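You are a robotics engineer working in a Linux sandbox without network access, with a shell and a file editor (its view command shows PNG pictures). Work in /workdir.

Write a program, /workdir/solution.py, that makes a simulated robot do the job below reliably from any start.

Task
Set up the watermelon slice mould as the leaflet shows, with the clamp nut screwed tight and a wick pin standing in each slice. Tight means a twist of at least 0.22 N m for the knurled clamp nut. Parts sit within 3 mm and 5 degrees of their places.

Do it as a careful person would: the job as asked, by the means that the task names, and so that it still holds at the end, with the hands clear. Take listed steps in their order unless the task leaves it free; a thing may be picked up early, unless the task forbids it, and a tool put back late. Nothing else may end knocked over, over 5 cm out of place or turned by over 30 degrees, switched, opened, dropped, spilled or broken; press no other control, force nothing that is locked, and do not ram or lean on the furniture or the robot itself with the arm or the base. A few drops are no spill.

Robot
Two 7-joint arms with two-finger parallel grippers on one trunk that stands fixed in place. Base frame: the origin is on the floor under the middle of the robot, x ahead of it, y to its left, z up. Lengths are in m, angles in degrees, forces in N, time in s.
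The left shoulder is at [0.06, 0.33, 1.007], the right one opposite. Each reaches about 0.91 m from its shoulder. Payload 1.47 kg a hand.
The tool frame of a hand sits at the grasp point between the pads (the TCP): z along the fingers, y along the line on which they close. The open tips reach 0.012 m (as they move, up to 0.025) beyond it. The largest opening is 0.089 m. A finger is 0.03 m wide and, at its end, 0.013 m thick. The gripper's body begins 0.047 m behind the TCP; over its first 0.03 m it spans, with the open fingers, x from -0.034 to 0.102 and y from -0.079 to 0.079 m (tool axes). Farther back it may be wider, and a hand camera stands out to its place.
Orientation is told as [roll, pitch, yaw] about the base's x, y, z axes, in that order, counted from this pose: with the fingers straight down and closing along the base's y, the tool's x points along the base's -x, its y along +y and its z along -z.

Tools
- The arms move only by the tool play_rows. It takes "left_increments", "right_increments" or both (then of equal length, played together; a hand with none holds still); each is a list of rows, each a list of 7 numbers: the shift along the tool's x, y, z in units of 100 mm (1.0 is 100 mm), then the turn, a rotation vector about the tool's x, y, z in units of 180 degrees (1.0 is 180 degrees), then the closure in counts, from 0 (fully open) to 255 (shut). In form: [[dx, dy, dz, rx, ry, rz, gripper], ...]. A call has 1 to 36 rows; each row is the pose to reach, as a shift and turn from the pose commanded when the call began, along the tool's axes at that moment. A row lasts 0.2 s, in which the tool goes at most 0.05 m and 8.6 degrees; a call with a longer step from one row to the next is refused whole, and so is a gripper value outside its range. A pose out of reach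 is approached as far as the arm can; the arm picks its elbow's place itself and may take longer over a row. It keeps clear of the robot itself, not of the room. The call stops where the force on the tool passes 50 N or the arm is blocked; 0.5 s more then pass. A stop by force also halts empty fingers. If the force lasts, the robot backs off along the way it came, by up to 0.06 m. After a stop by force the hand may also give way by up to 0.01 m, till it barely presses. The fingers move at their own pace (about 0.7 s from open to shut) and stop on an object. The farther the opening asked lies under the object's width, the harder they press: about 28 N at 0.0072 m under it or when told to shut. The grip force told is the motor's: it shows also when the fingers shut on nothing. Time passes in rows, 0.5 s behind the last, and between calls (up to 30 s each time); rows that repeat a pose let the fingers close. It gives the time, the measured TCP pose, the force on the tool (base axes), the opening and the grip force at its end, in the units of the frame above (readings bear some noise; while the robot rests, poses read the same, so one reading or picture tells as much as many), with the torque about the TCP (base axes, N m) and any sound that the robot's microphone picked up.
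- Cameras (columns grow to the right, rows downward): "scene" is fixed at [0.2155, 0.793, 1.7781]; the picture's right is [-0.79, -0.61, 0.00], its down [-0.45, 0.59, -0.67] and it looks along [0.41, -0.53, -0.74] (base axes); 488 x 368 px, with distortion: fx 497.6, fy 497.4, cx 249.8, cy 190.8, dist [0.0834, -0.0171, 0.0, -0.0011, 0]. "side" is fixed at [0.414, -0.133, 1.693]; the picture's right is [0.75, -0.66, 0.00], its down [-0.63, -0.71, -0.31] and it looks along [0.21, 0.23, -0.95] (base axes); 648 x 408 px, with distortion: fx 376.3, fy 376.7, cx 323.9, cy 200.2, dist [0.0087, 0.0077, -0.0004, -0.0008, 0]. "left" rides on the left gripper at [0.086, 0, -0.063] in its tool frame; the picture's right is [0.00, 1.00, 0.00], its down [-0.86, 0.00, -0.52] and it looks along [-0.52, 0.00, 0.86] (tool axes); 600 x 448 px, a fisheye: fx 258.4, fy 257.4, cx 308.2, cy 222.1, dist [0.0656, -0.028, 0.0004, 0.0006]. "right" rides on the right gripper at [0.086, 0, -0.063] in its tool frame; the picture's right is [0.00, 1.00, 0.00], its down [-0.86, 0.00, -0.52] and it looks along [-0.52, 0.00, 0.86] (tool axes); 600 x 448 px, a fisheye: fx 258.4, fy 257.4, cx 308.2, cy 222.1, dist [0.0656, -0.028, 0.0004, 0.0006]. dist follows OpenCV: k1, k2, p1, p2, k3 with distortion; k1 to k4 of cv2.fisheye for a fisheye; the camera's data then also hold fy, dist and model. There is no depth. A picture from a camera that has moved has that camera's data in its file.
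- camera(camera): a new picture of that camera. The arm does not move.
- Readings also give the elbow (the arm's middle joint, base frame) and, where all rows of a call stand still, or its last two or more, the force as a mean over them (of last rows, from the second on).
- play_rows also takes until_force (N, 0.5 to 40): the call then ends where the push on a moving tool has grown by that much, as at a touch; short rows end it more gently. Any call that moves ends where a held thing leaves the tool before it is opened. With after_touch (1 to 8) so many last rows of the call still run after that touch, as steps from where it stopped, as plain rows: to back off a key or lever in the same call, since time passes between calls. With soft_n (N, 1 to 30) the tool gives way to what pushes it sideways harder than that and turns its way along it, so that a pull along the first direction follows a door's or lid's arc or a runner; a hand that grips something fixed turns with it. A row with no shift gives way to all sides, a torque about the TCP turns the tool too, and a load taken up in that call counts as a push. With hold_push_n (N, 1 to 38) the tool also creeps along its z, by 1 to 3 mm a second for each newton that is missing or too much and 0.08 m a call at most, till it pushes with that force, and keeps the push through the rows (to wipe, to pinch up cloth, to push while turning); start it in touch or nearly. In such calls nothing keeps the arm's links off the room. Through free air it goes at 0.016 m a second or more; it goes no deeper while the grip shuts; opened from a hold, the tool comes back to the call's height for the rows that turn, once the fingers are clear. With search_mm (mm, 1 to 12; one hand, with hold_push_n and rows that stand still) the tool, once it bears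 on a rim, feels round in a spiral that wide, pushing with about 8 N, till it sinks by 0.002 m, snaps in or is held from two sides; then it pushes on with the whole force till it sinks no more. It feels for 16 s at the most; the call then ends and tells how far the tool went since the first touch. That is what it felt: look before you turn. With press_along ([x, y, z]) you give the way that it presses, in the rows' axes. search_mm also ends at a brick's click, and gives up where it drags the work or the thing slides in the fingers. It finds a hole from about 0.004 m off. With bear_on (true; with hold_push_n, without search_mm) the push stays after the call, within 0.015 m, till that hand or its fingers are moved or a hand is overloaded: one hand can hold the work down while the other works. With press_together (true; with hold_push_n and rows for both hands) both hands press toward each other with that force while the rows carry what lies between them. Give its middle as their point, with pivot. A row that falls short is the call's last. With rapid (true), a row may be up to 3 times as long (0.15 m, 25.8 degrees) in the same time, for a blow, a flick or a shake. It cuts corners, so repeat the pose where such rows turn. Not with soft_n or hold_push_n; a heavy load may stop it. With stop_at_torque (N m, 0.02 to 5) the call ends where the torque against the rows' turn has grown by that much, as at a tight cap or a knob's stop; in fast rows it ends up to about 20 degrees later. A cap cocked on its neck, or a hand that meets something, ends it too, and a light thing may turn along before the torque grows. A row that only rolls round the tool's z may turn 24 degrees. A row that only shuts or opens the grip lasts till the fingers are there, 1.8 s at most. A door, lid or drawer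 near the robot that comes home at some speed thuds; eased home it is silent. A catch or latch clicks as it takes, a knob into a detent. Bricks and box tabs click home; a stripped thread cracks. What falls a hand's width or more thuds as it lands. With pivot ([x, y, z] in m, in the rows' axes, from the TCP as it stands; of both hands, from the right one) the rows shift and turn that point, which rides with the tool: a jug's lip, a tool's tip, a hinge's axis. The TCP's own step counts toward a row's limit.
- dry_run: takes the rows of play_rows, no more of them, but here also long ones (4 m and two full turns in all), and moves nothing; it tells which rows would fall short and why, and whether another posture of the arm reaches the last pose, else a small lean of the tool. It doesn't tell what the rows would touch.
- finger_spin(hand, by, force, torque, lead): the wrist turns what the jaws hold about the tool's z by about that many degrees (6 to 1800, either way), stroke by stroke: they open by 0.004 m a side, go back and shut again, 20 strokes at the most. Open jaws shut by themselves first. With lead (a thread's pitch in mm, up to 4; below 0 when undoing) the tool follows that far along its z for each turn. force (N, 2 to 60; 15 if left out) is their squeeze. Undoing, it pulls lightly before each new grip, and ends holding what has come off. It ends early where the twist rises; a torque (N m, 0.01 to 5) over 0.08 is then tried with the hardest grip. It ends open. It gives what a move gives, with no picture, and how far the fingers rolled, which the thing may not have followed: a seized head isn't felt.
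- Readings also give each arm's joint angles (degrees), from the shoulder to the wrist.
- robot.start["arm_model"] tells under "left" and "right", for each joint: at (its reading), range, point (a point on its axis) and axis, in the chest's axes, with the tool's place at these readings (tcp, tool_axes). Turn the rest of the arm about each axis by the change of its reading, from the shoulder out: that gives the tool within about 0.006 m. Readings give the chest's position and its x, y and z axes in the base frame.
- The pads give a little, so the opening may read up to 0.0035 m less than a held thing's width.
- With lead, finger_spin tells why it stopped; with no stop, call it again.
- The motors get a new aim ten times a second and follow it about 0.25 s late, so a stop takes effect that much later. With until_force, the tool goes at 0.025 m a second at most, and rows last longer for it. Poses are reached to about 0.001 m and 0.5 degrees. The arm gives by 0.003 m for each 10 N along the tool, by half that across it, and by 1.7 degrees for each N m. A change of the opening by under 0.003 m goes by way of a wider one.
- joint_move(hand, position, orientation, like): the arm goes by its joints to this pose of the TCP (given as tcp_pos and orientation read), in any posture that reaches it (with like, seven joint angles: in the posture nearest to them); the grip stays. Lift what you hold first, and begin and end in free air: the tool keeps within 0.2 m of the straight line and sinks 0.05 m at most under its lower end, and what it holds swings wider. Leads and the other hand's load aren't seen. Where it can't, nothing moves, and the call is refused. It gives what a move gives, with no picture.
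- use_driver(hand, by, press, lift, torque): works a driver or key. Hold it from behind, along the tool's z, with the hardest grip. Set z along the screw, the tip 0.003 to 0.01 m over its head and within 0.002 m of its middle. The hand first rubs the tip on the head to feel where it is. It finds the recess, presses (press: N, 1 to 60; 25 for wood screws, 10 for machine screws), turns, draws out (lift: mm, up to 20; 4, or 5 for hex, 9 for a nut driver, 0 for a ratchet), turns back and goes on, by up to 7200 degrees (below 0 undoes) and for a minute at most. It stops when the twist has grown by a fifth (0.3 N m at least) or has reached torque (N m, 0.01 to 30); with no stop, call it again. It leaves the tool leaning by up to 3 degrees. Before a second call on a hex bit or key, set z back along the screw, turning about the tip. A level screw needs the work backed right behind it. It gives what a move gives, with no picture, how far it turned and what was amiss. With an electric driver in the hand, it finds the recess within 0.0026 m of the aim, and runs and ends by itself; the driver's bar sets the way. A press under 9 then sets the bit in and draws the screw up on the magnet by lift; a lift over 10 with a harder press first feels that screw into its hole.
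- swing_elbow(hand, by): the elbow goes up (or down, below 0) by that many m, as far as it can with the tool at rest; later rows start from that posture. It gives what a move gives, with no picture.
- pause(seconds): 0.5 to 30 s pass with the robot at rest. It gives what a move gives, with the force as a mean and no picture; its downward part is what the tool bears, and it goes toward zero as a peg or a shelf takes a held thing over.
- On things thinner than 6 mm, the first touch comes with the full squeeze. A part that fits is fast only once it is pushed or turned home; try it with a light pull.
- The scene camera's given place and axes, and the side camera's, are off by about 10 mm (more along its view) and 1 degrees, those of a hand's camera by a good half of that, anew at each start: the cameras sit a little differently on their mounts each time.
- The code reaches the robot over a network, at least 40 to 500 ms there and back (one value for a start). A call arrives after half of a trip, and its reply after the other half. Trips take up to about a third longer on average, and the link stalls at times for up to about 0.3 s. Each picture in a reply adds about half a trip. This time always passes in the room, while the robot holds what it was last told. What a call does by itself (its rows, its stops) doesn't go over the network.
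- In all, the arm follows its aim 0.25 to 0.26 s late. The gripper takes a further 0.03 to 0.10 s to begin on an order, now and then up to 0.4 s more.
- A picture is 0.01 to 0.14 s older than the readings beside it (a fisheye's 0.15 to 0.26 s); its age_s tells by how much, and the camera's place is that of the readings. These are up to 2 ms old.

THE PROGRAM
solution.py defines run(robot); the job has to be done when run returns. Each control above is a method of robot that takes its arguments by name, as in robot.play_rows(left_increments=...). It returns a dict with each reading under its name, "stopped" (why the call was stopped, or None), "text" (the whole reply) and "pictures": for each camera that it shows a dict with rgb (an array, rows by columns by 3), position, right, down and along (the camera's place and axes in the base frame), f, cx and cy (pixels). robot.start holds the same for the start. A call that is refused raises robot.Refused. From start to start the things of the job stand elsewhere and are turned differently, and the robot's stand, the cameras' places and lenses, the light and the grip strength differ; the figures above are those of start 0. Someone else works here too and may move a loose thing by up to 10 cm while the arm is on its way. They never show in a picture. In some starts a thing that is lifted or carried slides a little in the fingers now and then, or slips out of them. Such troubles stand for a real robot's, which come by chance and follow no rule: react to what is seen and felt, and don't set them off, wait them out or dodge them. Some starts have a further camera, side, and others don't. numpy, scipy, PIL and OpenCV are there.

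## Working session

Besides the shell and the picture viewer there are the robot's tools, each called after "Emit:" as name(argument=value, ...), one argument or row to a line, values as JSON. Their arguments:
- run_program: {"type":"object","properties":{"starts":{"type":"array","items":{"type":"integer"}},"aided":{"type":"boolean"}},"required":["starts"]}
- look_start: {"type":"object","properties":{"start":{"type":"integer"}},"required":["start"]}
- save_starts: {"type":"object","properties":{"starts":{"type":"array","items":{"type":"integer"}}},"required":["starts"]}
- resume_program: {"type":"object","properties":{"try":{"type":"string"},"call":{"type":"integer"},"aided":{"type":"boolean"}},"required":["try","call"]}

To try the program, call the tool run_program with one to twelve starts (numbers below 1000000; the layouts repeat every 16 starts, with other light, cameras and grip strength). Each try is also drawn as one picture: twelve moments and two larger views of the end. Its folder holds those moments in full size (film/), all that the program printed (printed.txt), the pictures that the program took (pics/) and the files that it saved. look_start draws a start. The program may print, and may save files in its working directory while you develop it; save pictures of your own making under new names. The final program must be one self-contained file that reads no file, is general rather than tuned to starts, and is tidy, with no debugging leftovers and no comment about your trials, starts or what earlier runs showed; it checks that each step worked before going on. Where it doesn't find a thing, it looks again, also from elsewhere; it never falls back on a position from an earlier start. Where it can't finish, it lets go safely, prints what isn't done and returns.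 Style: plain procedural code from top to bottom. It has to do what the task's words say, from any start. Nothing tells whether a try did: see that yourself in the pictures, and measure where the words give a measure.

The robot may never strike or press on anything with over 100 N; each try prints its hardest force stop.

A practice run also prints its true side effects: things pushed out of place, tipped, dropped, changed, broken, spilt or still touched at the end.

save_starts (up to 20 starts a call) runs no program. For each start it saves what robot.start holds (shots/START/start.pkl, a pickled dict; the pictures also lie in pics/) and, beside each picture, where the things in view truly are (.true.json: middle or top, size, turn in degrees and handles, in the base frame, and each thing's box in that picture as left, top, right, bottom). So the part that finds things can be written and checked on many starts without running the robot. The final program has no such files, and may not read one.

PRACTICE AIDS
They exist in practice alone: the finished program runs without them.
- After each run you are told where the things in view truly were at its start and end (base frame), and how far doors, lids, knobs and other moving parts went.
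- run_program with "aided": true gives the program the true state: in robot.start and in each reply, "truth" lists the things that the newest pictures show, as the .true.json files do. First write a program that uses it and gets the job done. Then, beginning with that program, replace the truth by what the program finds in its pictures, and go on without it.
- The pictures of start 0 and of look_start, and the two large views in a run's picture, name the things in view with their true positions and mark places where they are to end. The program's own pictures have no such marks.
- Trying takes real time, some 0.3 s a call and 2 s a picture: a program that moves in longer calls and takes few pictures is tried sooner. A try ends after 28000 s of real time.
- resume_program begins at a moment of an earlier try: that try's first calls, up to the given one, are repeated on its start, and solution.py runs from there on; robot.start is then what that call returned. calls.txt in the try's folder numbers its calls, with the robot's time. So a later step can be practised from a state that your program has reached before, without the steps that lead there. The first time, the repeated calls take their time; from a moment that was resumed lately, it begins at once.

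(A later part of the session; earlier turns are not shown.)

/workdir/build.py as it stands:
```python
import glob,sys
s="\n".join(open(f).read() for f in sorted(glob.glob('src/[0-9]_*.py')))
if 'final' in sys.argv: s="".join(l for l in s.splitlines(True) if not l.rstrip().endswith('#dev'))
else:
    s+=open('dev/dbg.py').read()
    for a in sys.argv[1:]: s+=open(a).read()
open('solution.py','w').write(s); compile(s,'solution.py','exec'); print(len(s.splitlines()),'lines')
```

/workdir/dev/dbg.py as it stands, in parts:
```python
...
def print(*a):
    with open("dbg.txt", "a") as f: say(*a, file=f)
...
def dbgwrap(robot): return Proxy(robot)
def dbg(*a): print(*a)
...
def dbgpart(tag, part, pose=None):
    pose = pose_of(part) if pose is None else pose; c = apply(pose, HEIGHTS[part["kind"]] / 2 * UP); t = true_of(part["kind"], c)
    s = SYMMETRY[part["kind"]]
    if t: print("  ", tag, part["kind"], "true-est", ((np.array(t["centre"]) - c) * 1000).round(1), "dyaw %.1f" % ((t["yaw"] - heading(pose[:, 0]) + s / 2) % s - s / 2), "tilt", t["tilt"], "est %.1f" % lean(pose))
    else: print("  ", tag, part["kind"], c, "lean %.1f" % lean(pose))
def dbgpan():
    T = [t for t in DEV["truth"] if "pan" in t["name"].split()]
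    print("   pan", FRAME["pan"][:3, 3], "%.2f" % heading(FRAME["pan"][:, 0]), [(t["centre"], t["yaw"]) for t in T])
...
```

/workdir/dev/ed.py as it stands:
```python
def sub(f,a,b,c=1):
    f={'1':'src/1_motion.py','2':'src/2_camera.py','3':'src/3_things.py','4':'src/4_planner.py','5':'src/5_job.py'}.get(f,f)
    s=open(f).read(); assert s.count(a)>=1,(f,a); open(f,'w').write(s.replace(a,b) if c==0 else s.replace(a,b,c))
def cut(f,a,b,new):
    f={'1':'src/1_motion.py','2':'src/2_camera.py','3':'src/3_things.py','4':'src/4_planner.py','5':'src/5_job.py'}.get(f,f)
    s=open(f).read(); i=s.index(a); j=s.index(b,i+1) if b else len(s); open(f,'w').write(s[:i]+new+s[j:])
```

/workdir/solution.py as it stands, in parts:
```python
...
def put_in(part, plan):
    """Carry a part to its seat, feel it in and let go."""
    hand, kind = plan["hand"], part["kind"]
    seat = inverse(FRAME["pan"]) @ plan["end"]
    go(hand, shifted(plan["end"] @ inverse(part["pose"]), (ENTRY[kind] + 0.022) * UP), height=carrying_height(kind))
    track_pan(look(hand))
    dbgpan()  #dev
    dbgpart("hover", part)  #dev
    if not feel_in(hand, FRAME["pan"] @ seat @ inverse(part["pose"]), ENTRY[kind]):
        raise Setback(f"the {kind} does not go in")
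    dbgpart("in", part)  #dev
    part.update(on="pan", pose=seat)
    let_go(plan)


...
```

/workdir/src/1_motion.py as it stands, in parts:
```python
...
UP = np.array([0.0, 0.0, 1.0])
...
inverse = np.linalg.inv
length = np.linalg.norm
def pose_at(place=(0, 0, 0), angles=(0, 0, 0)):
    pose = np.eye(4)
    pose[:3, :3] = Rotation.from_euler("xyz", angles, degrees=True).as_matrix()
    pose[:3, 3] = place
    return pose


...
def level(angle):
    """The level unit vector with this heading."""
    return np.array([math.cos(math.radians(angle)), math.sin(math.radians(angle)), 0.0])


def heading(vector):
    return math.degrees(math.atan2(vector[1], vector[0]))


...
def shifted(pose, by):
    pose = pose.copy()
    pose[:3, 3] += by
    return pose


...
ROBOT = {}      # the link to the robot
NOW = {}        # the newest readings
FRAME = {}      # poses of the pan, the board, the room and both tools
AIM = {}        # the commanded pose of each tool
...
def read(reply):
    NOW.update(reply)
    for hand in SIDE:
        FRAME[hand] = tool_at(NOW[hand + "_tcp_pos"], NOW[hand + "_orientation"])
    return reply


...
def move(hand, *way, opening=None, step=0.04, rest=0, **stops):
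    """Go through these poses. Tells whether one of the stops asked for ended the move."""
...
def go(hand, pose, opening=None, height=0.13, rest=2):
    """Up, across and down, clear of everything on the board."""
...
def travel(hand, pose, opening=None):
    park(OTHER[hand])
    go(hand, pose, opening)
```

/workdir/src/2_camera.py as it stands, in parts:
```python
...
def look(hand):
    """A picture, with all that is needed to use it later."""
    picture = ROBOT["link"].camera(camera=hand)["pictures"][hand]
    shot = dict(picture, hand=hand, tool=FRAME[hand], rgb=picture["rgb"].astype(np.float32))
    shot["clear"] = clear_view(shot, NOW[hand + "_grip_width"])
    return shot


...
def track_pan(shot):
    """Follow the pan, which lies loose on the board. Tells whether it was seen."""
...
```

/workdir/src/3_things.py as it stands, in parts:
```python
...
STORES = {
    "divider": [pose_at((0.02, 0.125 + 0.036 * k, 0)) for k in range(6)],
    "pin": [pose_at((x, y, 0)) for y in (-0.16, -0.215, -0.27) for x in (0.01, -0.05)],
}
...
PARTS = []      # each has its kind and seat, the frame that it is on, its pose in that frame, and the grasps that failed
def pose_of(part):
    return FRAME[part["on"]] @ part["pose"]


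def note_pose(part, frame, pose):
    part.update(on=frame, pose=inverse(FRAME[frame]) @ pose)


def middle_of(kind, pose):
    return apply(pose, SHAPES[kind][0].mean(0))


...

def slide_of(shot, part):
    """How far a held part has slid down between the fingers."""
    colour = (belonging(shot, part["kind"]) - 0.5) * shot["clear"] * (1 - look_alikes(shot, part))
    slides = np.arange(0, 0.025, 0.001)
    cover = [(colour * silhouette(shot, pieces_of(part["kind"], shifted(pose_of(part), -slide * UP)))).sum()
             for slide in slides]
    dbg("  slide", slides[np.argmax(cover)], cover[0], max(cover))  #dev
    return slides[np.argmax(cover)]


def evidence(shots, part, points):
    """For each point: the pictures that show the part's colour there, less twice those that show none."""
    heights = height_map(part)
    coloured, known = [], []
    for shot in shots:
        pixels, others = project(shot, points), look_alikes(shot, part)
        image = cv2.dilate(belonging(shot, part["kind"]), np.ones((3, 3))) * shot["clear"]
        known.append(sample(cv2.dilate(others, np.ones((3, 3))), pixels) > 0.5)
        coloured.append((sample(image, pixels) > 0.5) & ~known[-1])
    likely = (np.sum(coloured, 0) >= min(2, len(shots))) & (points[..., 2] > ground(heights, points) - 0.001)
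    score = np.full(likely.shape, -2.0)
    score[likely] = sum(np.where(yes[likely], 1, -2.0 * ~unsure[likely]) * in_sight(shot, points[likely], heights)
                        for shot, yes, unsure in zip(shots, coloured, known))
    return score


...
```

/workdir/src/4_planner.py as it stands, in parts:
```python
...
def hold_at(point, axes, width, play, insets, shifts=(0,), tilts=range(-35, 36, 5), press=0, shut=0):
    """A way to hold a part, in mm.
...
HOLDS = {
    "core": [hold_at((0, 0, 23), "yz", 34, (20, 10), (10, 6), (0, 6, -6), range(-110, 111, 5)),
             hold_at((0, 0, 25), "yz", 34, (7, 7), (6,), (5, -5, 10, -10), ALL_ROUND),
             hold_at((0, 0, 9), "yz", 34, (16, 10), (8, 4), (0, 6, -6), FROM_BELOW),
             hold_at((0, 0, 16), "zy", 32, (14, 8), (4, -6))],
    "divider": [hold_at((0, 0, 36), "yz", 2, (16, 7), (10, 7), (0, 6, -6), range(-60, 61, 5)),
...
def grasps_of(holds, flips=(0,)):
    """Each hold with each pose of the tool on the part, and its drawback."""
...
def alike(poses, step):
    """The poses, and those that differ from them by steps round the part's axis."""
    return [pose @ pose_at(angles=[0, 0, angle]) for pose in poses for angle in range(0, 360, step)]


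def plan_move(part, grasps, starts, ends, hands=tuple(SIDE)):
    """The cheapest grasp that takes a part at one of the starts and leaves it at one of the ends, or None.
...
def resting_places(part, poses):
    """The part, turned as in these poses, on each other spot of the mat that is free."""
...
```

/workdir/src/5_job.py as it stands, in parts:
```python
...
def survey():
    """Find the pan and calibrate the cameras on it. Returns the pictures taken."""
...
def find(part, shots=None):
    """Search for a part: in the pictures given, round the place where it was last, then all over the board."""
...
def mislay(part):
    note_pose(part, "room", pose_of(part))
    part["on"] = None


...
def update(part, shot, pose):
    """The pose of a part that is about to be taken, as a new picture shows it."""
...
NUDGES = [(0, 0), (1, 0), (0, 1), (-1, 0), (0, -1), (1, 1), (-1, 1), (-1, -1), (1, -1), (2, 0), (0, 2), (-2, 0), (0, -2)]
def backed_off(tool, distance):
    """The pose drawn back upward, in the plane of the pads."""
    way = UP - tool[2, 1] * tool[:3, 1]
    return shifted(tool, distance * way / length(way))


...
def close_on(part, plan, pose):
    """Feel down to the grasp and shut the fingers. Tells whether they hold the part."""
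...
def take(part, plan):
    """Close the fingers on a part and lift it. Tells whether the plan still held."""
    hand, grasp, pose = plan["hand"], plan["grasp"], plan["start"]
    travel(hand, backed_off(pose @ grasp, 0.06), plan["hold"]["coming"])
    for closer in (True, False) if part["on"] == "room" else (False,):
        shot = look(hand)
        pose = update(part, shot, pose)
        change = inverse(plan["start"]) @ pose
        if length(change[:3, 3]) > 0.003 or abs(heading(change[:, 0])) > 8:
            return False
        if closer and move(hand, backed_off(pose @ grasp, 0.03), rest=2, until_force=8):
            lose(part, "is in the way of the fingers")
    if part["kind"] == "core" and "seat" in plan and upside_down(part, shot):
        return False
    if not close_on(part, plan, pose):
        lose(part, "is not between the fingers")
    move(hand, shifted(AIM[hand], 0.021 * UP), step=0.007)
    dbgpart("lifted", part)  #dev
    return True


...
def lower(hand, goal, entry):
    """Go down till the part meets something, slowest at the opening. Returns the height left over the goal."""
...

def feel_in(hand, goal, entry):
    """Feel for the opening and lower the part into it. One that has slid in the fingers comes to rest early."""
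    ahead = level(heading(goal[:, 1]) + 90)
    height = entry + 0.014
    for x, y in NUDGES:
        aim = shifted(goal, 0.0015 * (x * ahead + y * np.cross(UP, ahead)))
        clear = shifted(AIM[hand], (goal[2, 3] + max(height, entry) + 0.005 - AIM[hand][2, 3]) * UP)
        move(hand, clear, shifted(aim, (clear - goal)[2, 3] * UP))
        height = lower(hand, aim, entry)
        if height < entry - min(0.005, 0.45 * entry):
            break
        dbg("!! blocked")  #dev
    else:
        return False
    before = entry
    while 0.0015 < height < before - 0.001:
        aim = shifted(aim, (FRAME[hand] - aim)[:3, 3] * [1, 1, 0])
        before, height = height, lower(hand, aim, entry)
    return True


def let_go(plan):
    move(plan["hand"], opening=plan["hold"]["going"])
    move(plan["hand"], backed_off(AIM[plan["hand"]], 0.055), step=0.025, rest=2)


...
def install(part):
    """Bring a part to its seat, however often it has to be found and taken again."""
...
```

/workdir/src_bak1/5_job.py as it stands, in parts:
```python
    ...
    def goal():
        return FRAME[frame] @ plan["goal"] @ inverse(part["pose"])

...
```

View /workdir/v/a.png

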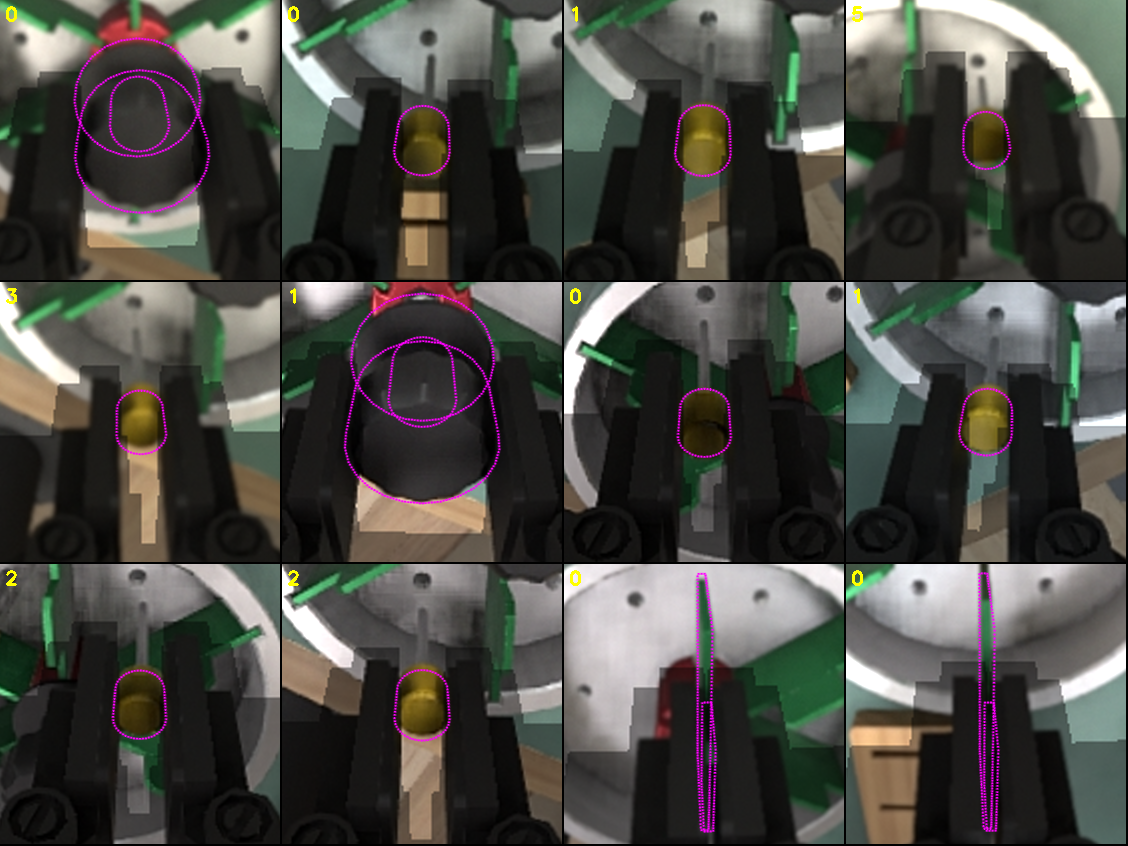

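```bash
cd /workdir; cat > dev/h1.py <<'EOF'
import re,glob,sys,collections
R=collections.defaultdict(list)
for f in sorted(glob.glob(sys.argv[1]+'/dbg.txt')):
    k=None; cur=[]
    for l in open(f):
        m=re.match(r'\s+hover (\w+)',l)
        if m: k=m[1]; cur=[]; R[k].append(cur)
        m=re.match(r'\s+down (-?[\d.]+)',l)
        if m and k: cur.append(float(m[1]))
        if l.startswith(('PLAN','Trying')): k=None
for k in R:
    one=[c[0] for c in R[k] if len(c)==1]
    print(k,len(R[k]),'single: %.1f..%.1f'%(min(one),max(one)) if one else '',[c for c in R[k] if len(c)>1])
EOF
python3 dev/h1.py 'runs/02[0-5]*' | cut -c1-1500; grep -A60 "hover nut" runs/024_start409/dbg.txt | grep -v "pic\|blocked" | cut -c1-150 | head -40
```

```text
pin 190 single: -1.3..0.7 [[1.3, 1.3, 1.3, 1.2], [10.1, 10.0, 3.4, 3.6], [30.4, 9.4, 9.1, 9.0, 8.7, 8.4, 7.8, 7.4, 7.4, 7.4, 7.1, 6.2, 6.6], [10.3, 10.2, 10.1, 10.0, 10.0, 10.0, 9.4, 9.2, 10.2, 10.1, 9.4, 9.3, 9.8], [31.7, 30.6, 30.5, 27.4, 13.7, 13.4, 14.1, 14.0, 13.7, 13.3, 13.5, 14.2, 15.3], [9.9, 10.1, -0.2], [9.8, 9.2, -0.5]]
core 18 single: -0.3..28.7 [[1.4, 1.4, 1.4, 1.4]]
divider 67 single: -1.3..0.4 [[28.6, -0.5], [17.2, 17.1, 17.1, 17.0], [1.9, 1.7, 1.7, 1.7], [9.0, -0.0], [26.2, 0.0], [29.3, 29.2, 28.7, 29.0], [16.4, 16.4], [36.4, 36.0, 35.6, 35.9, 36.2, 35.6, 35.8, 35.9, 36.3, 35.9, 35.6, 34.7, 36.5], [30.0, 31.5, 29.1, 0.0], [32.0, 31.5, -0.1], [29.9, 31.9, 32.0, -0.1], [29.2, 31.5, 0.0], [1.8, 1.8], [10.0, 8.8, 8.2]]
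nut 7 single: -0.2..0.9 [[1.1, 1.1, 1.1, 1.1]]
   hover nut true-est [-0.  -0.5  0.1] dyaw -2.8 tilt 0 est 0.3
  match [99.] [0.2121]
   entry -0.0 c161 t337 err [1.5 1.3 3.5] F [-1.8, -1.5, 4.6] Mz 0.02 w 0.0321
   entry -0.1 c163 t341 err [0.7 0.9 3.4] F [-2.9, -2.8, 3.6] Mz -0.01 w 0.0321
   entry 0.5 c165 t344 err [1.5 2.1 4. ] F [-1.0, 0.0, 4.7] Mz -0.01 w 0.0321
   entry -2.9 c167 t348 err [1.7 1.  0.6] F [1.3, -1.5, 1.6] Mz 0.01 w 0.0321
   down 1.1 c168 t349 err [1.3 0.8 1.2] F [-0.1, -0.5, 0.4] Mz -0.02 w 0.0321
   down 1.1 c169 t350 err [1.3 0.8 1.2] F [0.3, -0.3, 0.6] Mz -0.03 w 0.0321
   down 1.1 c170 t352 err [1.3 0.8 1.2] F [-0.4, -0.6, 0.8] Mz 0.01 w 0.0321
   down 1.1 c171 t353 err [1.3 0.8 1.2] F [0.1, -0.5, -0.6] Mz 0.02 w 0.0321
Trying again: the nut does not go in
!! TROUBLE c172 t353 [([0.635, 0.08, 0.812], -153.0, 0)]
Not done: the nut does not go in
END t357
```

```bash
cd /workdir; cat > /tmp/e.py <<'EOF'
exec(open('dev/ed.py').read())
cut('3','def slide_of','def evidence','')
sub('5','''    shot = look(hand)
    track_pan(shot)
    dbgpan()  #dev
    slide = slide_of(shot, part)
    if slide > 0.0035:
        note_pose(part, hand, shifted(pose_of(part), -slide * UP))
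''','''    track_pan(look(hand))
    dbgpan()  #dev
''')
cut('5','def feel_in','def let_go','''def feel_in(hand, goal, entry):
    """Feel for the opening and lower the part into it. One that has slid in the fingers meets everything early."""
    ahead = level(heading(goal[:, 1]) + 90)
    height, misses = entry + 0.016, [entry, entry]
    for x, y in NUDGES + NUDGES[:5]:
        aim, before = shifted(goal, 0.0015 * (x * ahead + y * np.cross(UP, ahead))), max(entry, np.median(misses))
        clear = shifted(AIM[hand], (goal[2, 3] + max(height, before) + 0.005 - AIM[hand][2, 3]) * UP)
        move(hand, clear, shifted(aim, (clear - goal)[2, 3] * UP))
        height = lower(hand, aim, entry)
        if height < before - min(0.005, 0.45 * entry):
            break
        misses.append(height)
        dbg("!! blocked")  #dev
    else:
        return False
    while 0.0015 < height < before - 0.001:
        aim = shifted(aim, (FRAME[hand] - aim)[:3, 3] * [1, 1, 0])
        before, height = height, lower(hand, aim, entry)
    return True


''')
EOF
python3 /tmp/e.py; cat > dev/x5.py <<'EOF'
def setup(robot):
    robot = dbgwrap(robot)
    ROBOT["link"], FRAME["room"] = robot, np.eye(4)
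    read(robot.start); DEV["rng"]=np.random.default_rng(int(abs(NOW["left_elbow"][0]*1e4+NOW["right_elbow"][1]*1e5+robot.start["pictures"]["left"]["rgb"].sum())))
    PARTS[:] = [dict(kind=kind, seat=seat, failed=[], on="board" if kind in STORES else None,
                     pose=STORES[kind][i] if kind in STORES else np.eye(4))
                for kind in SEATS for i, seat in enumerate(SEATS[kind])]
    PARTS[0]["shine"]=0.065
    shots = survey(); find(PARTS[0],shots); find(PARTS[7],shots)
def run0(robot):
    setup(robot); core=PARTS[0]; core["shine"]=1.0
    try: install(core); print("RESULT ok core",core["shine"])
    except Setback as e: print("RESULT FAIL core",e)
    part=PARTS[1]; hand='left'
    usual=grasps_of(HOLDS["divider"][:1])
    lying=[pose_at(angles=[0,90,yaw])@pose_at(angles=[0,0,0]) for yaw in (180,)]
    plan=plan_move(part,usual,alike([pose_of(part)],180),None,[hand])
    while not take(part,plan): pass
    spots=resting_places(part,[pose_at(angles=[90,0,0])]); spot=min(spots,key=lambda p:length(p[:3,3]-[0.6,0.25,0.74]))
    c=middle_of("divider",spot); goal=pose_at([c[0],c[1]+0.02,FRAME["pan"][2,3]+0.003],[35,0,0])@pose_at(angles=[0,0,0 if abs(heading(plan["start"][:,0]))<90 else 180])
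    go(hand,goal@inverse(part["pose"]),height=0.15); mislay(part); move(hand,opening=0.03); move(hand,AIM[hand]@pose_at(-0.05*UP)); find(part)
    trials=[(w,u,s) for w in (60,48) for u in (60,4,2.5,1.6) for s in (0,15)]; DEV["rng"].shuffle(trials)
    for width,under,shift in trials[:8]:
        point,axes=((0,0,16),"xy") if width==60 else ((0,0,24),"zy")
        hold=hold_at(point,axes,width,(9,8),(0,),(shift,-shift),(0,),press=3,shut=max(0,width-under)); new=None
        for k in range(3):
            plan=plan_move(part,grasps_of([hold],(0,180)),alike([pose_of(part)],180),None)
            if plan is None: print("none"); break
            hand=plan["hand"]; pose=plan["start"]; travel(hand,backed_off(pose@plan["grasp"],0.04),hold["coming"])
            try: new=update(part,look(hand),pose)
            except Setback: find(part); new=None; continue
            if length((new-pose)[:3,3])<0.003: break
        if plan is None or new is None: continue
        if not close_on(part,plan,new): print("EXP",width,under,shift,"missed"); move(hand,opening=hold["coming"]); move(hand,shifted(AIM[hand],0.03*UP)); continue
        t0=NOW["time"]; F=NOW[hand+"_finger_force"]; w=NOW[hand+"_grip_width"]; base=AIM[hand]; res="held"
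        try:
            move(hand,shifted(base,0.016*UP),step=0.007)
            for k in range(5): move(hand,*[shifted(base,[x,0,z]) for x,z in ((0,0.03),(0.01,0.016),(0,0.03),(-0.01,0.016))*4],shifted(base,0.016*UP),rest=6)
            w2=NOW[hand+"_grip_width"]; look(hand); dbgpart("end",part)
            move(hand,shifted(base,0.004*UP),step=0.004)
        except Setback as e: res="FELL"; w2=0
        print("EXP",width,under,shift,res,"after %.0f s"%(NOW["time"]-t0),"F",F,"w",w,w2)
        note_pose(part,'room',new); move(hand,opening=hold["coming"]); move(hand,shifted(AIM[hand],0.03*UP))
EOF
python3 build.py dev/x5.py; python3 -c "import solution"
```

```text
1682 lines
```

Emit:
run_program(
  starts=[418,434,450,420,423,426,427,431],
  aided=true,
)

```text
start 418: the program ran to its end; ended at 687 s after 288 calls; force stops 0; side effects: none; picture: runs/027_start418/film.png
truly, at the start (base frame, m): grooved mould core middle [0.673, 0.364, 0.747], turned 0.0 degrees; mould divider middle [0.705, 0.285, 0.763], turned 0.0 degrees; mould divider middle [0.705, 0.249, 0.763], turned 0.0 degrees; mould divider middle [0.705, 0.213, 0.763], turned 0.0 degrees; mould divider middle [0.705, 0.177, 0.763], turned 0.0 degrees; mould divider middle [0.705, 0.141, 0.763], turned 0.0 degrees; mould divider middle [0.705, 0.105, 0.763], turned 0.0 degrees; wick pin middle [0.634, -0.181, 0.769], turned 0.0 degrees; wick pin middle [0.636, -0.236, 0.769], turned 0.0 degrees; wick pin middle [0.635, -0.289, 0.769], turned 0.0 degrees; wick pin middle [0.695, -0.179, 0.769], turned 0.0 degrees; wick pin middle [0.695, -0.234, 0.769], turned 0.0 degrees; wick pin middle [0.694, -0.29, 0.769], turned 0.0 degrees; knurled clamp nut middle [0.853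, 0.194, 0.758], turned 31.0 degrees; slice mould pan middle [0.685, -0.02, 0.768], turned -90.0 degrees; mould board middle [0.735, -0.02, 0.743], turned -90.0 degrees
truly, at the end (base frame, m): grooved mould core middle [0.685, -0.02, 0.77], turned -150.0 degrees; mould divider middle [0.705, 0.285, 0.763], turned 0.0 degrees; mould divider middle [0.705, 0.249, 0.763], turned 0.0 degrees; mould divider middle [0.705, 0.213, 0.763], turned 0.0 degrees; mould divider middle [0.705, 0.177, 0.763], turned 0.0 degrees; mould divider middle [0.705, 0.141, 0.763], turned 0.0 degrees; mould divider middle [0.618, 0.206, 0.74], turned -1.0 degrees; wick pin middle [0.634, -0.181, 0.769], turned 0.0 degrees; wick pin middle [0.636, -0.236, 0.769], turned 0.0 degrees; wick pin middle [0.636, -0.289, 0.769], turned 0.0 degrees; wick pin middle [0.694, -0.179, 0.769], turned 0.0 degrees; wick pin middle [0.695, -0.234, 0.769], turned 0.0 degrees; wick pin middle [0.694, -0.29, 0.769], turned 0.0 degrees; knurled clamp nut middle [0.853, 0.194, 0.758], turned 31.0 degrees; slice mould pan middle [0.685, -0.02, 0.768], turned -90.0 degrees; mould board middle [0.735, -0.02, 0.743], turned -90.0 degrees

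start 434: the program ran to its end; ended at 563 s after 252 calls; force stops 0; side effects: none; picture: runs/027_start434/film.png
truly, at the start (base frame, m): grooved mould core middle [0.673, 0.364, 0.747], turned 0.0 degrees; mould divider middle [0.705, 0.285, 0.763], turned 0.0 degrees; mould divider middle [0.705, 0.249, 0.763], turned 0.0 degrees; mould divider middle [0.705, 0.213, 0.763], turned 0.0 degrees; mould divider middle [0.705, 0.177, 0.763], turned 0.0 degrees; mould divider middle [0.705, 0.141, 0.763], turned 0.0 degrees; mould divider middle [0.705, 0.105, 0.763], turned 0.0 degrees; wick pin middle [0.634, -0.181, 0.769], turned 0.0 degrees; wick pin middle [0.636, -0.236, 0.769], turned 0.0 degrees; wick pin middle [0.635, -0.289, 0.769], turned 0.0 degrees; wick pin middle [0.695, -0.179, 0.769], turned 0.0 degrees; wick pin middle [0.695, -0.234, 0.769], turned 0.0 degrees; wick pin middle [0.694, -0.29, 0.769], turned 0.0 degrees; knurled clamp nut middle [0.853, 0.194, 0.758], turned 31.0 degrees; slice mould pan middle [0.685, -0.02, 0.768], turned -90.0 degrees
truly, at the end (base frame, m): grooved mould core middle [0.685, -0.02, 0.77], turned -150.0 degrees; mould divider middle [0.705, 0.285, 0.763], turned 0.0 degrees; mould divider middle [0.705, 0.249, 0.763], turned 0.0 degrees; mould divider middle [0.705, 0.213, 0.763], turned 0.0 degrees; mould divider middle [0.705, 0.177, 0.763], turned 0.0 degrees; mould divider middle [0.705, 0.141, 0.763], turned 0.0 degrees; mould divider middle [0.622, 0.207, 0.74], turned -2.0 degrees; wick pin middle [0.634, -0.181, 0.769], turned 0.0 degrees; wick pin middle [0.636, -0.236, 0.769], turned 0.0 degrees; wick pin middle [0.636, -0.289, 0.769], turned 0.0 degrees; wick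 pin middle [0.694, -0.179, 0.769], turned 0.0 degrees; wick pin middle [0.696, -0.234, 0.769], turned 0.0 degrees; wick pin middle [0.694, -0.29, 0.769], turned 0.0 degrees; knurled clamp nut middle [0.853, 0.194, 0.758], turned 31.0 degrees; slice mould pan middle [0.685, -0.02, 0.768], turned -90.0 degrees; mould board middle [0.735, -0.02, 0.743], turned -90.0 degrees

start 450: the program ran to its end; ended at 496 s after 190 calls; force stops 0; side effects: none; picture: runs/027_start450/film.png
truly, at the start (base frame, m): grooved mould core middle [0.673, 0.364, 0.747], turned 0.0 degrees; mould divider middle [0.705, 0.285, 0.763], turned 0.0 degrees; mould divider middle [0.705, 0.249, 0.763], turned 0.0 degrees; mould divider middle [0.705, 0.213, 0.763], turned 0.0 degrees; mould divider middle [0.705, 0.177, 0.763], turned 0.0 degrees; mould divider middle [0.705, 0.141, 0.763], turned 0.0 degrees; mould divider middle [0.705, 0.105, 0.763], turned 0.0 degrees; wick pin middle [0.634, -0.181, 0.769], turned 0.0 degrees; wick pin middle [0.636, -0.236, 0.769], turned 0.0 degrees; wick pin middle [0.635, -0.289, 0.769], turned 0.0 degrees; wick pin middle [0.695, -0.179, 0.769], turned 0.0 degrees; wick pin middle [0.695, -0.234, 0.769], turned 0.0 degrees; wick pin middle [0.694, -0.29, 0.769], turned 0.0 degrees; knurled clamp nut middle [0.853, 0.194, 0.758], turned 31.0 degrees; door middle [0.0, -0.672, 0.999], turned to 0.0 degrees (shut 0.0, open 100.0)
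truly, at the end (base frame, m): grooved mould core middle [0.685, -0.02, 0.77], turned -144.0 degrees; mould divider middle [0.705, 0.285, 0.763], turned 0.0 degrees; mould divider middle [0.705, 0.249, 0.763], turned 0.0 degrees; mould divider middle [0.705, 0.213, 0.763], turned 0.0 degrees; mould divider middle [0.705, 0.177, 0.763], turned 0.0 degrees; mould divider middle [0.705, 0.141, 0.763], turned 0.0 degrees; mould divider middle [0.618, 0.205, 0.74], turned -2.0 degrees; wick pin middle [0.634, -0.181, 0.769], turned 0.0 degrees; wick pin middle [0.636, -0.236, 0.769], turned 0.0 degrees; wick pin middle [0.635, -0.289, 0.769], turned 0.0 degrees; wick pin middle [0.694, -0.179, 0.769], turned 0.0 degrees; wick pin middle [0.695, -0.234, 0.769], turned 0.0 degrees; wick pin middle [0.694, -0.29, 0.769], turned 0.0 degrees; knurled clamp nut middle [0.853, 0.194, 0.758], turned 31.0 degrees; slice mould pan middle [0.685, -0.02, 0.768], turned -90.0 degrees; mould board middle [0.735, -0.02, 0.743], turned -90.0 degrees
truly, parts that move: door turns from 0 (shut) to 100 (open) degrees: 0 at the start, 0 to 0 on the way, 0 at the end

start 420: the program ran to its end; ended at 530 s after 220 calls; force stops 0; side effects: none; picture: runs/027_start420/film.png
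truly, at the start (base frame, m): grooved mould core middle [0.722, 0.264, 0.755], turned -125.0 degrees; mould divider middle [0.655, 0.385, 0.763], turned 0.0 degrees; mould divider middle [0.655, 0.349, 0.763], turned 0.0 degrees; mould divider middle [0.655, 0.313, 0.763], turned 0.0 degrees; mould divider middle [0.655, 0.277, 0.763], turned 0.0 degrees; mould divider middle [0.655, 0.241, 0.763], turned 0.0 degrees; mould divider middle [0.655, 0.205, 0.763], turned 0.0 degrees; wick pin middle [0.584, -0.081, 0.769], turned 0.0 degrees; wick pin middle [0.586, -0.136, 0.769], turned 0.0 degrees; wick pin middle [0.585, -0.189, 0.769], turned 0.0 degrees; wick pin middle [0.645, -0.079, 0.769], turned 0.0 degrees; wick pin middle [0.645, -0.134, 0.769], turned 0.0 degrees; wick pin middle [0.644, -0.19, 0.769], turned 0.0 degrees; knurled clamp nut middle [0.836, 0.206, 0.758], turned -82.0 degrees; slice mould pan middle [0.635, 0.08, 0.768], turned -90.0 degrees; mould board middle [0.685, 0.08, 0.743], turned -90.0 degrees
truly, at the end (base frame, m): grooved mould core middle [0.635, 0.08, 0.77], turned -150.0 degrees; mould divider middle [0.655, 0.385, 0.763], turned 0.0 degrees; mould divider middle [0.655, 0.349, 0.763], turned 0.0 degrees; mould divider middle [0.655, 0.313, 0.763], turned 0.0 degrees; mould divider middle [0.655, 0.277, 0.763], turned 0.0 degrees; mould divider middle [0.655, 0.241, 0.763], turned 0.0 degrees; mould divider middle [0.564, 0.201, 0.74], turned -2.0 degrees; wick pin middle [0.584, -0.081, 0.769], turned 0.0 degrees; wick pin middle [0.586, -0.136, 0.769], turned 0.0 degrees; wick pin middle [0.586, -0.189, 0.769], turned 0.0 degrees; wick pin middle [0.644, -0.079, 0.769], turned 0.0 degrees; wick pin middle [0.646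, -0.134, 0.769], turned 0.0 degrees; wick pin middle [0.644, -0.19, 0.769], turned 0.0 degrees; knurled clamp nut middle [0.836, 0.206, 0.758], turned -82.0 degrees; slice mould pan middle [0.635, 0.08, 0.768], turned -90.0 degrees; mould board middle [0.685, 0.08, 0.743], turned -90.0 degrees

start 423: the program ran to its end; ended at 503 s after 203 calls; force stops 0; side effects: none; picture: runs/027_start423/film.png
truly, at the start (base frame, m): grooved mould core middle [0.582, 0.354, 0.755], turned -149.0 degrees; mould divider middle [0.655, 0.385, 0.763], turned 0.0 degrees; mould divider middle [0.655, 0.349, 0.763], turned 0.0 degrees; mould divider middle [0.655, 0.313, 0.763], turned 0.0 degrees; mould divider middle [0.655, 0.277, 0.763], turned 0.0 degrees; mould divider middle [0.655, 0.241, 0.763], turned 0.0 degrees; mould divider middle [0.655, 0.205, 0.763], turned 0.0 degrees; wick pin middle [0.584, -0.081, 0.769], turned 0.0 degrees; wick pin middle [0.586, -0.136, 0.769], turned 0.0 degrees; wick pin middle [0.585, -0.189, 0.769], turned 0.0 degrees; wick pin middle [0.645, -0.079, 0.769], turned 0.0 degrees; wick pin middle [0.645, -0.134, 0.769], turned 0.0 degrees; wick pin middle [0.644, -0.19, 0.769], turned 0.0 degrees; knurled clamp nut middle [0.731, -0.192, 0.758], turned -143.0 degrees; slice mould pan middle [0.635, 0.08, 0.768], turned -90.0 degrees; mould board middle [0.685, 0.08, 0.743], turned -90.0 degrees
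truly, at the end (base frame, m): grooved mould core middle [0.635, 0.08, 0.77], turned -150.0 degrees; mould divider middle [0.655, 0.385, 0.763], turned 0.0 degrees; mould divider middle [0.655, 0.349, 0.763], turned 0.0 degrees; mould divider middle [0.655, 0.313, 0.763], turned 0.0 degrees; mould divider middle [0.655, 0.277, 0.763], turned 0.0 degrees; mould divider middle [0.655, 0.241, 0.763], turned 0.0 degrees; mould divider middle [0.573, 0.188, 0.74], turned -3.0 degrees; wick pin middle [0.584, -0.081, 0.769], turned 0.0 degrees; wick pin middle [0.586, -0.136, 0.769], turned 0.0 degrees; wick pin middle [0.586, -0.189, 0.769], turned 0.0 degrees; wick pin middle [0.644, -0.079, 0.769], turned 0.0 degrees; wick pin middle [0.645, -0.134, 0.769], turned 0.0 degrees; wick pin middle [0.644, -0.19, 0.769], turned 0.0 degrees; knurled clamp nut middle [0.731, -0.192, 0.758], turned -143.0 degrees; slice mould pan middle [0.635, 0.08, 0.768], turned -90.0 degrees; mould board middle [0.685, 0.08, 0.743], turned -90.0 degrees

start 426: the program ran to its end; ended at 620 s after 259 calls; force stops 0; side effects: none; picture: runs/027_start426/film.png
truly, at the start (base frame, m): grooved mould core middle [0.753, -0.024, 0.755], turned 86.0 degrees; mould divider middle [0.655, 0.235, 0.763], turned 0.0 degrees; mould divider middle [0.655, 0.199, 0.763], turned 0.0 degrees; mould divider middle [0.655, 0.163, 0.763], turned 0.0 degrees; mould divider middle [0.655, 0.127, 0.763], turned 0.0 degrees; mould divider middle [0.655, 0.091, 0.763], turned 0.0 degrees; mould divider middle [0.655, 0.055, 0.763], turned 0.0 degrees; wick pin middle [0.584, -0.231, 0.769], turned 0.0 degrees; wick pin middle [0.586, -0.286, 0.769], turned 0.0 degrees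; wick pin middle [0.585, -0.339, 0.769], turned 0.0 degrees; wick pin middle [0.645, -0.229, 0.769], turned 0.0 degrees; wick pin middle [0.645, -0.284, 0.769], turned 0.0 degrees; wick pin middle [0.644, -0.34, 0.769], turned 0.0 degrees; knurled clamp nut middle [0.54, -0.319, 0.758], turned 151.0 degrees; door middle [-0.05, -0.722, 0.999], turned to 0.0 degrees (shut 0.0, open 100.0); slice mould pan middle [0.635, -0.07, 0.768], turned -90.0 degrees
truly, at the end (base frame, m): grooved mould core middle [0.635, -0.07, 0.77], turned 90.0 degrees; mould divider middle [0.655, 0.235, 0.763], turned 0.0 degrees; mould divider middle [0.655, 0.199, 0.763], turned 0.0 degrees; mould divider middle [0.655, 0.163, 0.763], turned 0.0 degrees; mould divider middle [0.655, 0.127, 0.763], turned 0.0 degrees; mould divider middle [0.655, 0.091, 0.763], turned 0.0 degrees; mould divider middle [0.564, 0.145, 0.74], turned -2.0 degrees; wick pin middle [0.584, -0.231, 0.769], turned 0.0 degrees; wick pin middle [0.586, -0.286, 0.769], turned 0.0 degrees; wick pin middle [0.586, -0.339, 0.769], turned 0.0 degrees; wick pin middle [0.644, -0.229, 0.769], turned 0.0 degrees; wick pin middle [0.646, -0.284, 0.769], turned 0.0 degrees; wick pin middle [0.644, -0.34, 0.769], turned 0.0 degrees; knurled clamp nut middle [0.54, -0.319, 0.758], turned 151.0 degrees; slice mould pan middle [0.635, -0.07, 0.768], turned -90.0 degrees; mould board middle [0.685, -0.07, 0.743], turned -90.0 degrees
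truly, parts that move: door turns from 0 (shut) to 100 (open) degrees: 0 at the start, 0 to 0 on the way, 0 at the end

start 427: the program ran to its end; ended at 472 s after 211 calls; force stops 0; side effects: none; picture: runs/027_start427/film.png
truly, at the start (base frame, m): grooved mould core middle [0.677, 0.305, 0.755], turned -18.0 degrees; mould divider middle [0.755, 0.385, 0.763], turned 0.0 degrees; mould divider middle [0.755, 0.349, 0.763], turned 0.0 degrees; mould divider middle [0.755, 0.313, 0.763], turned 0.0 degrees; mould divider middle [0.755, 0.277, 0.763], turned 0.0 degrees; mould divider middle [0.755, 0.241, 0.763], turned 0.0 degrees; mould divider middle [0.755, 0.205, 0.763], turned 0.0 degrees; wick pin middle [0.684, -0.081, 0.769], turned 0.0 degrees; wick pin middle [0.686, -0.136, 0.769], turned 0.0 degrees; wick pin middle [0.685, -0.189, 0.769], turned 0.0 degrees; wick pin middle [0.745, -0.079, 0.769], turned 0.0 degrees; wick pin middle [0.745, -0.134, 0.769], turned 0.0 degrees; wick pin middle [0.744, -0.19, 0.769], turned 0.0 degrees; knurled clamp nut middle [0.859, 0.178, 0.758], turned 153.0 degrees; slice mould pan middle [0.735, 0.08, 0.768], turned -90.0 degrees
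truly, at the end (base frame, m): grooved mould core middle [0.735, 0.08, 0.77], turned -30.0 degrees; mould divider middle [0.755, 0.385, 0.763], turned 0.0 degrees; mould divider middle [0.755, 0.349, 0.763], turned 0.0 degrees; mould divider middle [0.755, 0.313, 0.763], turned 0.0 degrees; mould divider middle [0.755, 0.277, 0.763], turned 0.0 degrees; mould divider middle [0.755, 0.241, 0.763], turned 0.0 degrees; mould divider middle [0.669, 0.207, 0.74], turned -1.0 degrees; wick pin middle [0.684, -0.081, 0.769], turned 0.0 degrees; wick pin middle [0.686, -0.136, 0.769], turned 0.0 degrees; wick pin middle [0.686, -0.189, 0.769], turned 0.0 degrees; wick pin middle [0.744, -0.079, 0.769], turned 0.0 degrees; wick pin middle [0.746, -0.134, 0.769], turned 0.0 degrees; wick pin middle [0.744, -0.19, 0.769], turned 0.0 degrees; knurled clamp nut middle [0.859, 0.178, 0.758], turned 153.0 degrees; slice mould pan middle [0.735, 0.08, 0.768], turned -90.0 degrees; mould board middle [0.785, 0.08, 0.743], turned -90.0 degrees

start 431: the program ran to its end; ended at 392 s after 158 calls; force stops 0; side effects: none; picture: runs/027_start431/film.png
truly, at the start (base frame, m): grooved mould core middle [0.807, -0.064, 0.755], turned -60.0 degrees; mould divider middle [0.705, 0.435, 0.763], turned 0.0 degrees; mould divider middle [0.705, 0.399, 0.763], turned 0.0 degrees; mould divider middle [0.705, 0.363, 0.763], turned 0.0 degrees; mould divider middle [0.705, 0.327, 0.763], turned 0.0 degrees; mould divider middle [0.705, 0.291, 0.763], turned 0.0 degrees; mould divider middle [0.705, 0.255, 0.763], turned 0.0 degrees; wick pin middle [0.634, -0.031, 0.769], turned 0.0 degrees; wick pin middle [0.636, -0.086, 0.769], turned 0.0 degrees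; wick pin middle [0.635, -0.139, 0.769], turned 0.0 degrees; wick pin middle [0.695, -0.029, 0.769], turned 0.0 degrees; wick pin middle [0.695, -0.084, 0.769], turned 0.0 degrees; wick pin middle [0.694, -0.14, 0.769], turned 0.0 degrees; knurled clamp nut middle [0.686, -0.192, 0.758], turned -117.0 degrees
truly, at the end (base frame, m): grooved mould core middle [0.685, 0.13, 0.77], turned -30.0 degrees; mould divider middle [0.705, 0.435, 0.763], turned 0.0 degrees; mould divider middle [0.705, 0.399, 0.763], turned 0.0 degrees; mould divider middle [0.705, 0.363, 0.763], turned 0.0 degrees; mould divider middle [0.705, 0.327, 0.763], turned 0.0 degrees; mould divider middle [0.705, 0.291, 0.763], turned 0.0 degrees; mould divider middle [0.618, 0.253, 0.74], turned -1.0 degrees; wick pin middle [0.634, -0.031, 0.769], turned 0.0 degrees; wick pin middle [0.636, -0.086, 0.769], turned 0.0 degrees; wick pin middle [0.635, -0.139, 0.769], turned 0.0 degrees; wick pin middle [0.694, -0.029, 0.769], turned 0.0 degrees; wick pin middle [0.695, -0.084, 0.769], turned 0.0 degrees; wick pin middle [0.694, -0.14, 0.769], turned 0.0 degrees; knurled clamp nut middle [0.686, -0.192, 0.758], turned -117.0 degrees; slice mould pan middle [0.685, 0.13, 0.768], turned -90.0 degrees; mould board middle [0.735, 0.13, 0.743], turned -90.0 degrees
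```

```bash
cd /workdir; for d in runs/027*; do echo "== $d"; grep -E "shine|RESULT|CRASH|Trying|off aim|SHOVE|found core|Error" $d/dbg.txt | cut -c1-120 | sed -E 's/ +found core.*tilt ([0-9]+) est ([0-9]+).*/f\1:\2/; s/ +shine (.....).*/shine=\1/' | tr '\n' ' '; echo; done; cat runs/027*/dbg.txt | grep EXP | sort -k2,2n -k3,3n -k4,4n | cut -c5-70
```

```text
== runs/027_start418
f90:87 f90:89 f90:88 f180:0 shine=0.054 f180:0 shine=0.044    off aim c156 t392 err [0.8 3.8 1.5] F [-0.3, -0.2, 0.6] Mz -0.03 w 0.0505 f180:0 shine=0.052    off aim c196 t477 err [ 0.5 -0.7  3.4] F [-0.3, 0.7, -0.1] Mz 0.02 w 0.034 RESULT ok core 0.04004829 
== runs/027_start420
f0:0 shine=0.072    off aim c39 t116 err [ 2.5  1.5 -2. ] F [0.8, 0.4, 0.2] Mz 0.03 w 0.0498 f0:0 shine=0.083 RESULT ok core 0.06549541 
== runs/027_start423
f0:0 Trying again: the core is not where it was f0:0 shine=0.081 Trying again: stopped in row 7 (left hand): the held thing left the tool; the commanded pose is now the measured one f0:0 shine=0.130 RESULT ok core 0.07354378 
== runs/027_start426
f0:0 shine=0.204 f0:0 shine=0.142 f0:0    off aim c101 t248 err [-1.6  0.3 -3.3] F [0.2, -0.3, 0.2] Mz 0.02 w 0.0541 shine=0.222 RESULT ok core 0.12821336    off aim c127 t294 err [ 1.5 -2.  -2.9] F [0.3, 0.2, -0.1] Mz 0.03 w 0.0023 
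== runs/027_start427
   off aim c14 t30 err [2.3 2.3 2. ] F [-0.1, 0.6, 0.7] Mz 0.01 w 0.0889    off aim c27 t59 err [-2.2  4.5  1.5] F [0.3, -0.4, 0.0] Mz -0.01 w 0.0889 f0:0 shine=0.160    off aim c50 t127 err [-1.6  1.1 -3. ] F [0.8, -0.7, -1.6] Mz -0.01 w 0.0341 f0:0 shine=0.098    off aim c85 t194 err [ 2.9  1.9 -0.9] F [-0.4, 1.2, -0.4] Mz 0.01 w 0.0342 f0:0 shine=0.100 RESULT ok core 0.088971995    off aim c126 t271 err [ 2.6 -1.  -2.7] F [-0.6, -0.1, 0.9] Mz 0.0 w 0.0026    off aim c178 t394 err [ 4.3  1.6 -0.4] F [-1.0, 0.6, -1.1] Mz 0.01 w 0.0571 
== runs/027_start431
f0:0 shine=0.097 f0:0 shine=0.113 RESULT ok core 0.08768218 
== runs/027_start434
f90:87 f0:0 shine=0.126    off aim c99 t224 err [-0.1 -4.6  0.9] F [0.1, 0.0, -1.2] Mz 0.0 w 0.0334 f0:0 shine=0.115 RESULT ok core 0.11400804    off aim c141 t304 err [-3.9 -0.6 -2.7] F [1.3, -0.2, 1.5] Mz -0.01 w 0.0024 
== runs/027_start450
f90:88    off aim c32 t111 err [ 2.5 -2.7  2. ] F [-0.2, 0.2, -0.4] Mz 0.01 w 0.0458 f90:90    off aim c60 t179 err [ 1.2  3.2 -2.6] F [0.2, -0.2, -0.1] Mz 0.02 w 0.0534 f0:0 shine=0.059    off aim c97 t274 err [4.1 3.9 2.2] F [1.0, 0.6, -0.5] Mz 0.01 w 0.0503 f0:0 shine=0.078 RESULT ok core 0.05377351    off aim c152 t403 err [ 0.7 -2.9 -1.8] F [-0.2, -0.3, 0.3] Mz 0.01 w 0.0299 
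48 1.6 0 FELL after 2 s F 9.8 w 0.0475 0
48 1.6 0 held after 29 s F 0.9 w 0.0478 0.0478
48 1.6 0 held after 30 s F 2.2 w 0.0476 0.0475
48 1.6 0 held after 31 s F 2.2 w 0.0477 0.0463
48 1.6 15 held after 29 s F 1.7 w 0.0475 0.0473
48 1.6 15 held after 30 s F 3.4 w 0.0477 0.0477
48 2.5 0 held after 29 s F 3.8 w 0.0477 0.0477
48 2.5 0 held after 29 s F 5.4 w 0.0476 0.0476
48 2.5 0 held after 30 s F 4.5 w 0.0475 0.0475
48 2.5 0 held after 30 s F 6.7 w 0.0475 0.0475
48 2.5 0 held after 30 s F 6.9 w 0.0473 0.0473
48 2.5 15 FELL after 28 s F 4.8 w 0.0475 0
48 2.5 15 held after 29 s F 3.4 w 0.0478 0.0478
48 2.5 15 held after 29 s F 4.1 w 0.0476 0.0476
48 2.5 15 held after 29 s F 5.8 w 0.0475 0.0475
48 2.5 15 held after 30 s F 5.8 w 0.0476 0.0476
48 2.5 15 held after 30 s F 8.3 w 0.0478 0.0478
48 2.5 15 held after 32 s F 10.1 w 0.0475 0.0475
48 4 15 FELL after 2 s F 8.3 w 0.0473 0
48 4 15 held after 29 s F 7.3 w 0.0477 0.0477
48 4 15 held after 29 s F 8.2 w 0.0474 0.0474
48 4 15 held after 30 s F 11.9 w 0.0476 0.0476
48 4 15 held after 30 s F 12.4 w 0.0477 0.0477
48 60 0 FELL after 21 s F 20.5 w 0.0474 0
48 60 0 FELL after 26 s F 26.8 w 0.0478 0
48 60 0 held after 29 s F 27.0 w 0.0478 0.0478
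48 60 15 FELL after 4 s F 25.2 w 0.0475 0
48 60 15 FELL after 9 s F 26.1 w 0.0474 0
48 60 15 held after 29 s F 20.3 w 0.0478 0.0478
48 60 15 held after 30 s F 27.3 w 0.0473 0.0473
60 1.6 0 held after 29 s F 2.6 w 0.06 0.0594
60 1.6 0 held after 30 s F 11.2 w 0.0596 0.0596
60 1.6 15 held after 30 s F 3.5 w 0.0596 0.0596
60 1.6 15 held after 30 s F 3.6 w 0.0595 0.0595
60 60 15 FELL after 1 s F 27.1 w 0.0593 0
```

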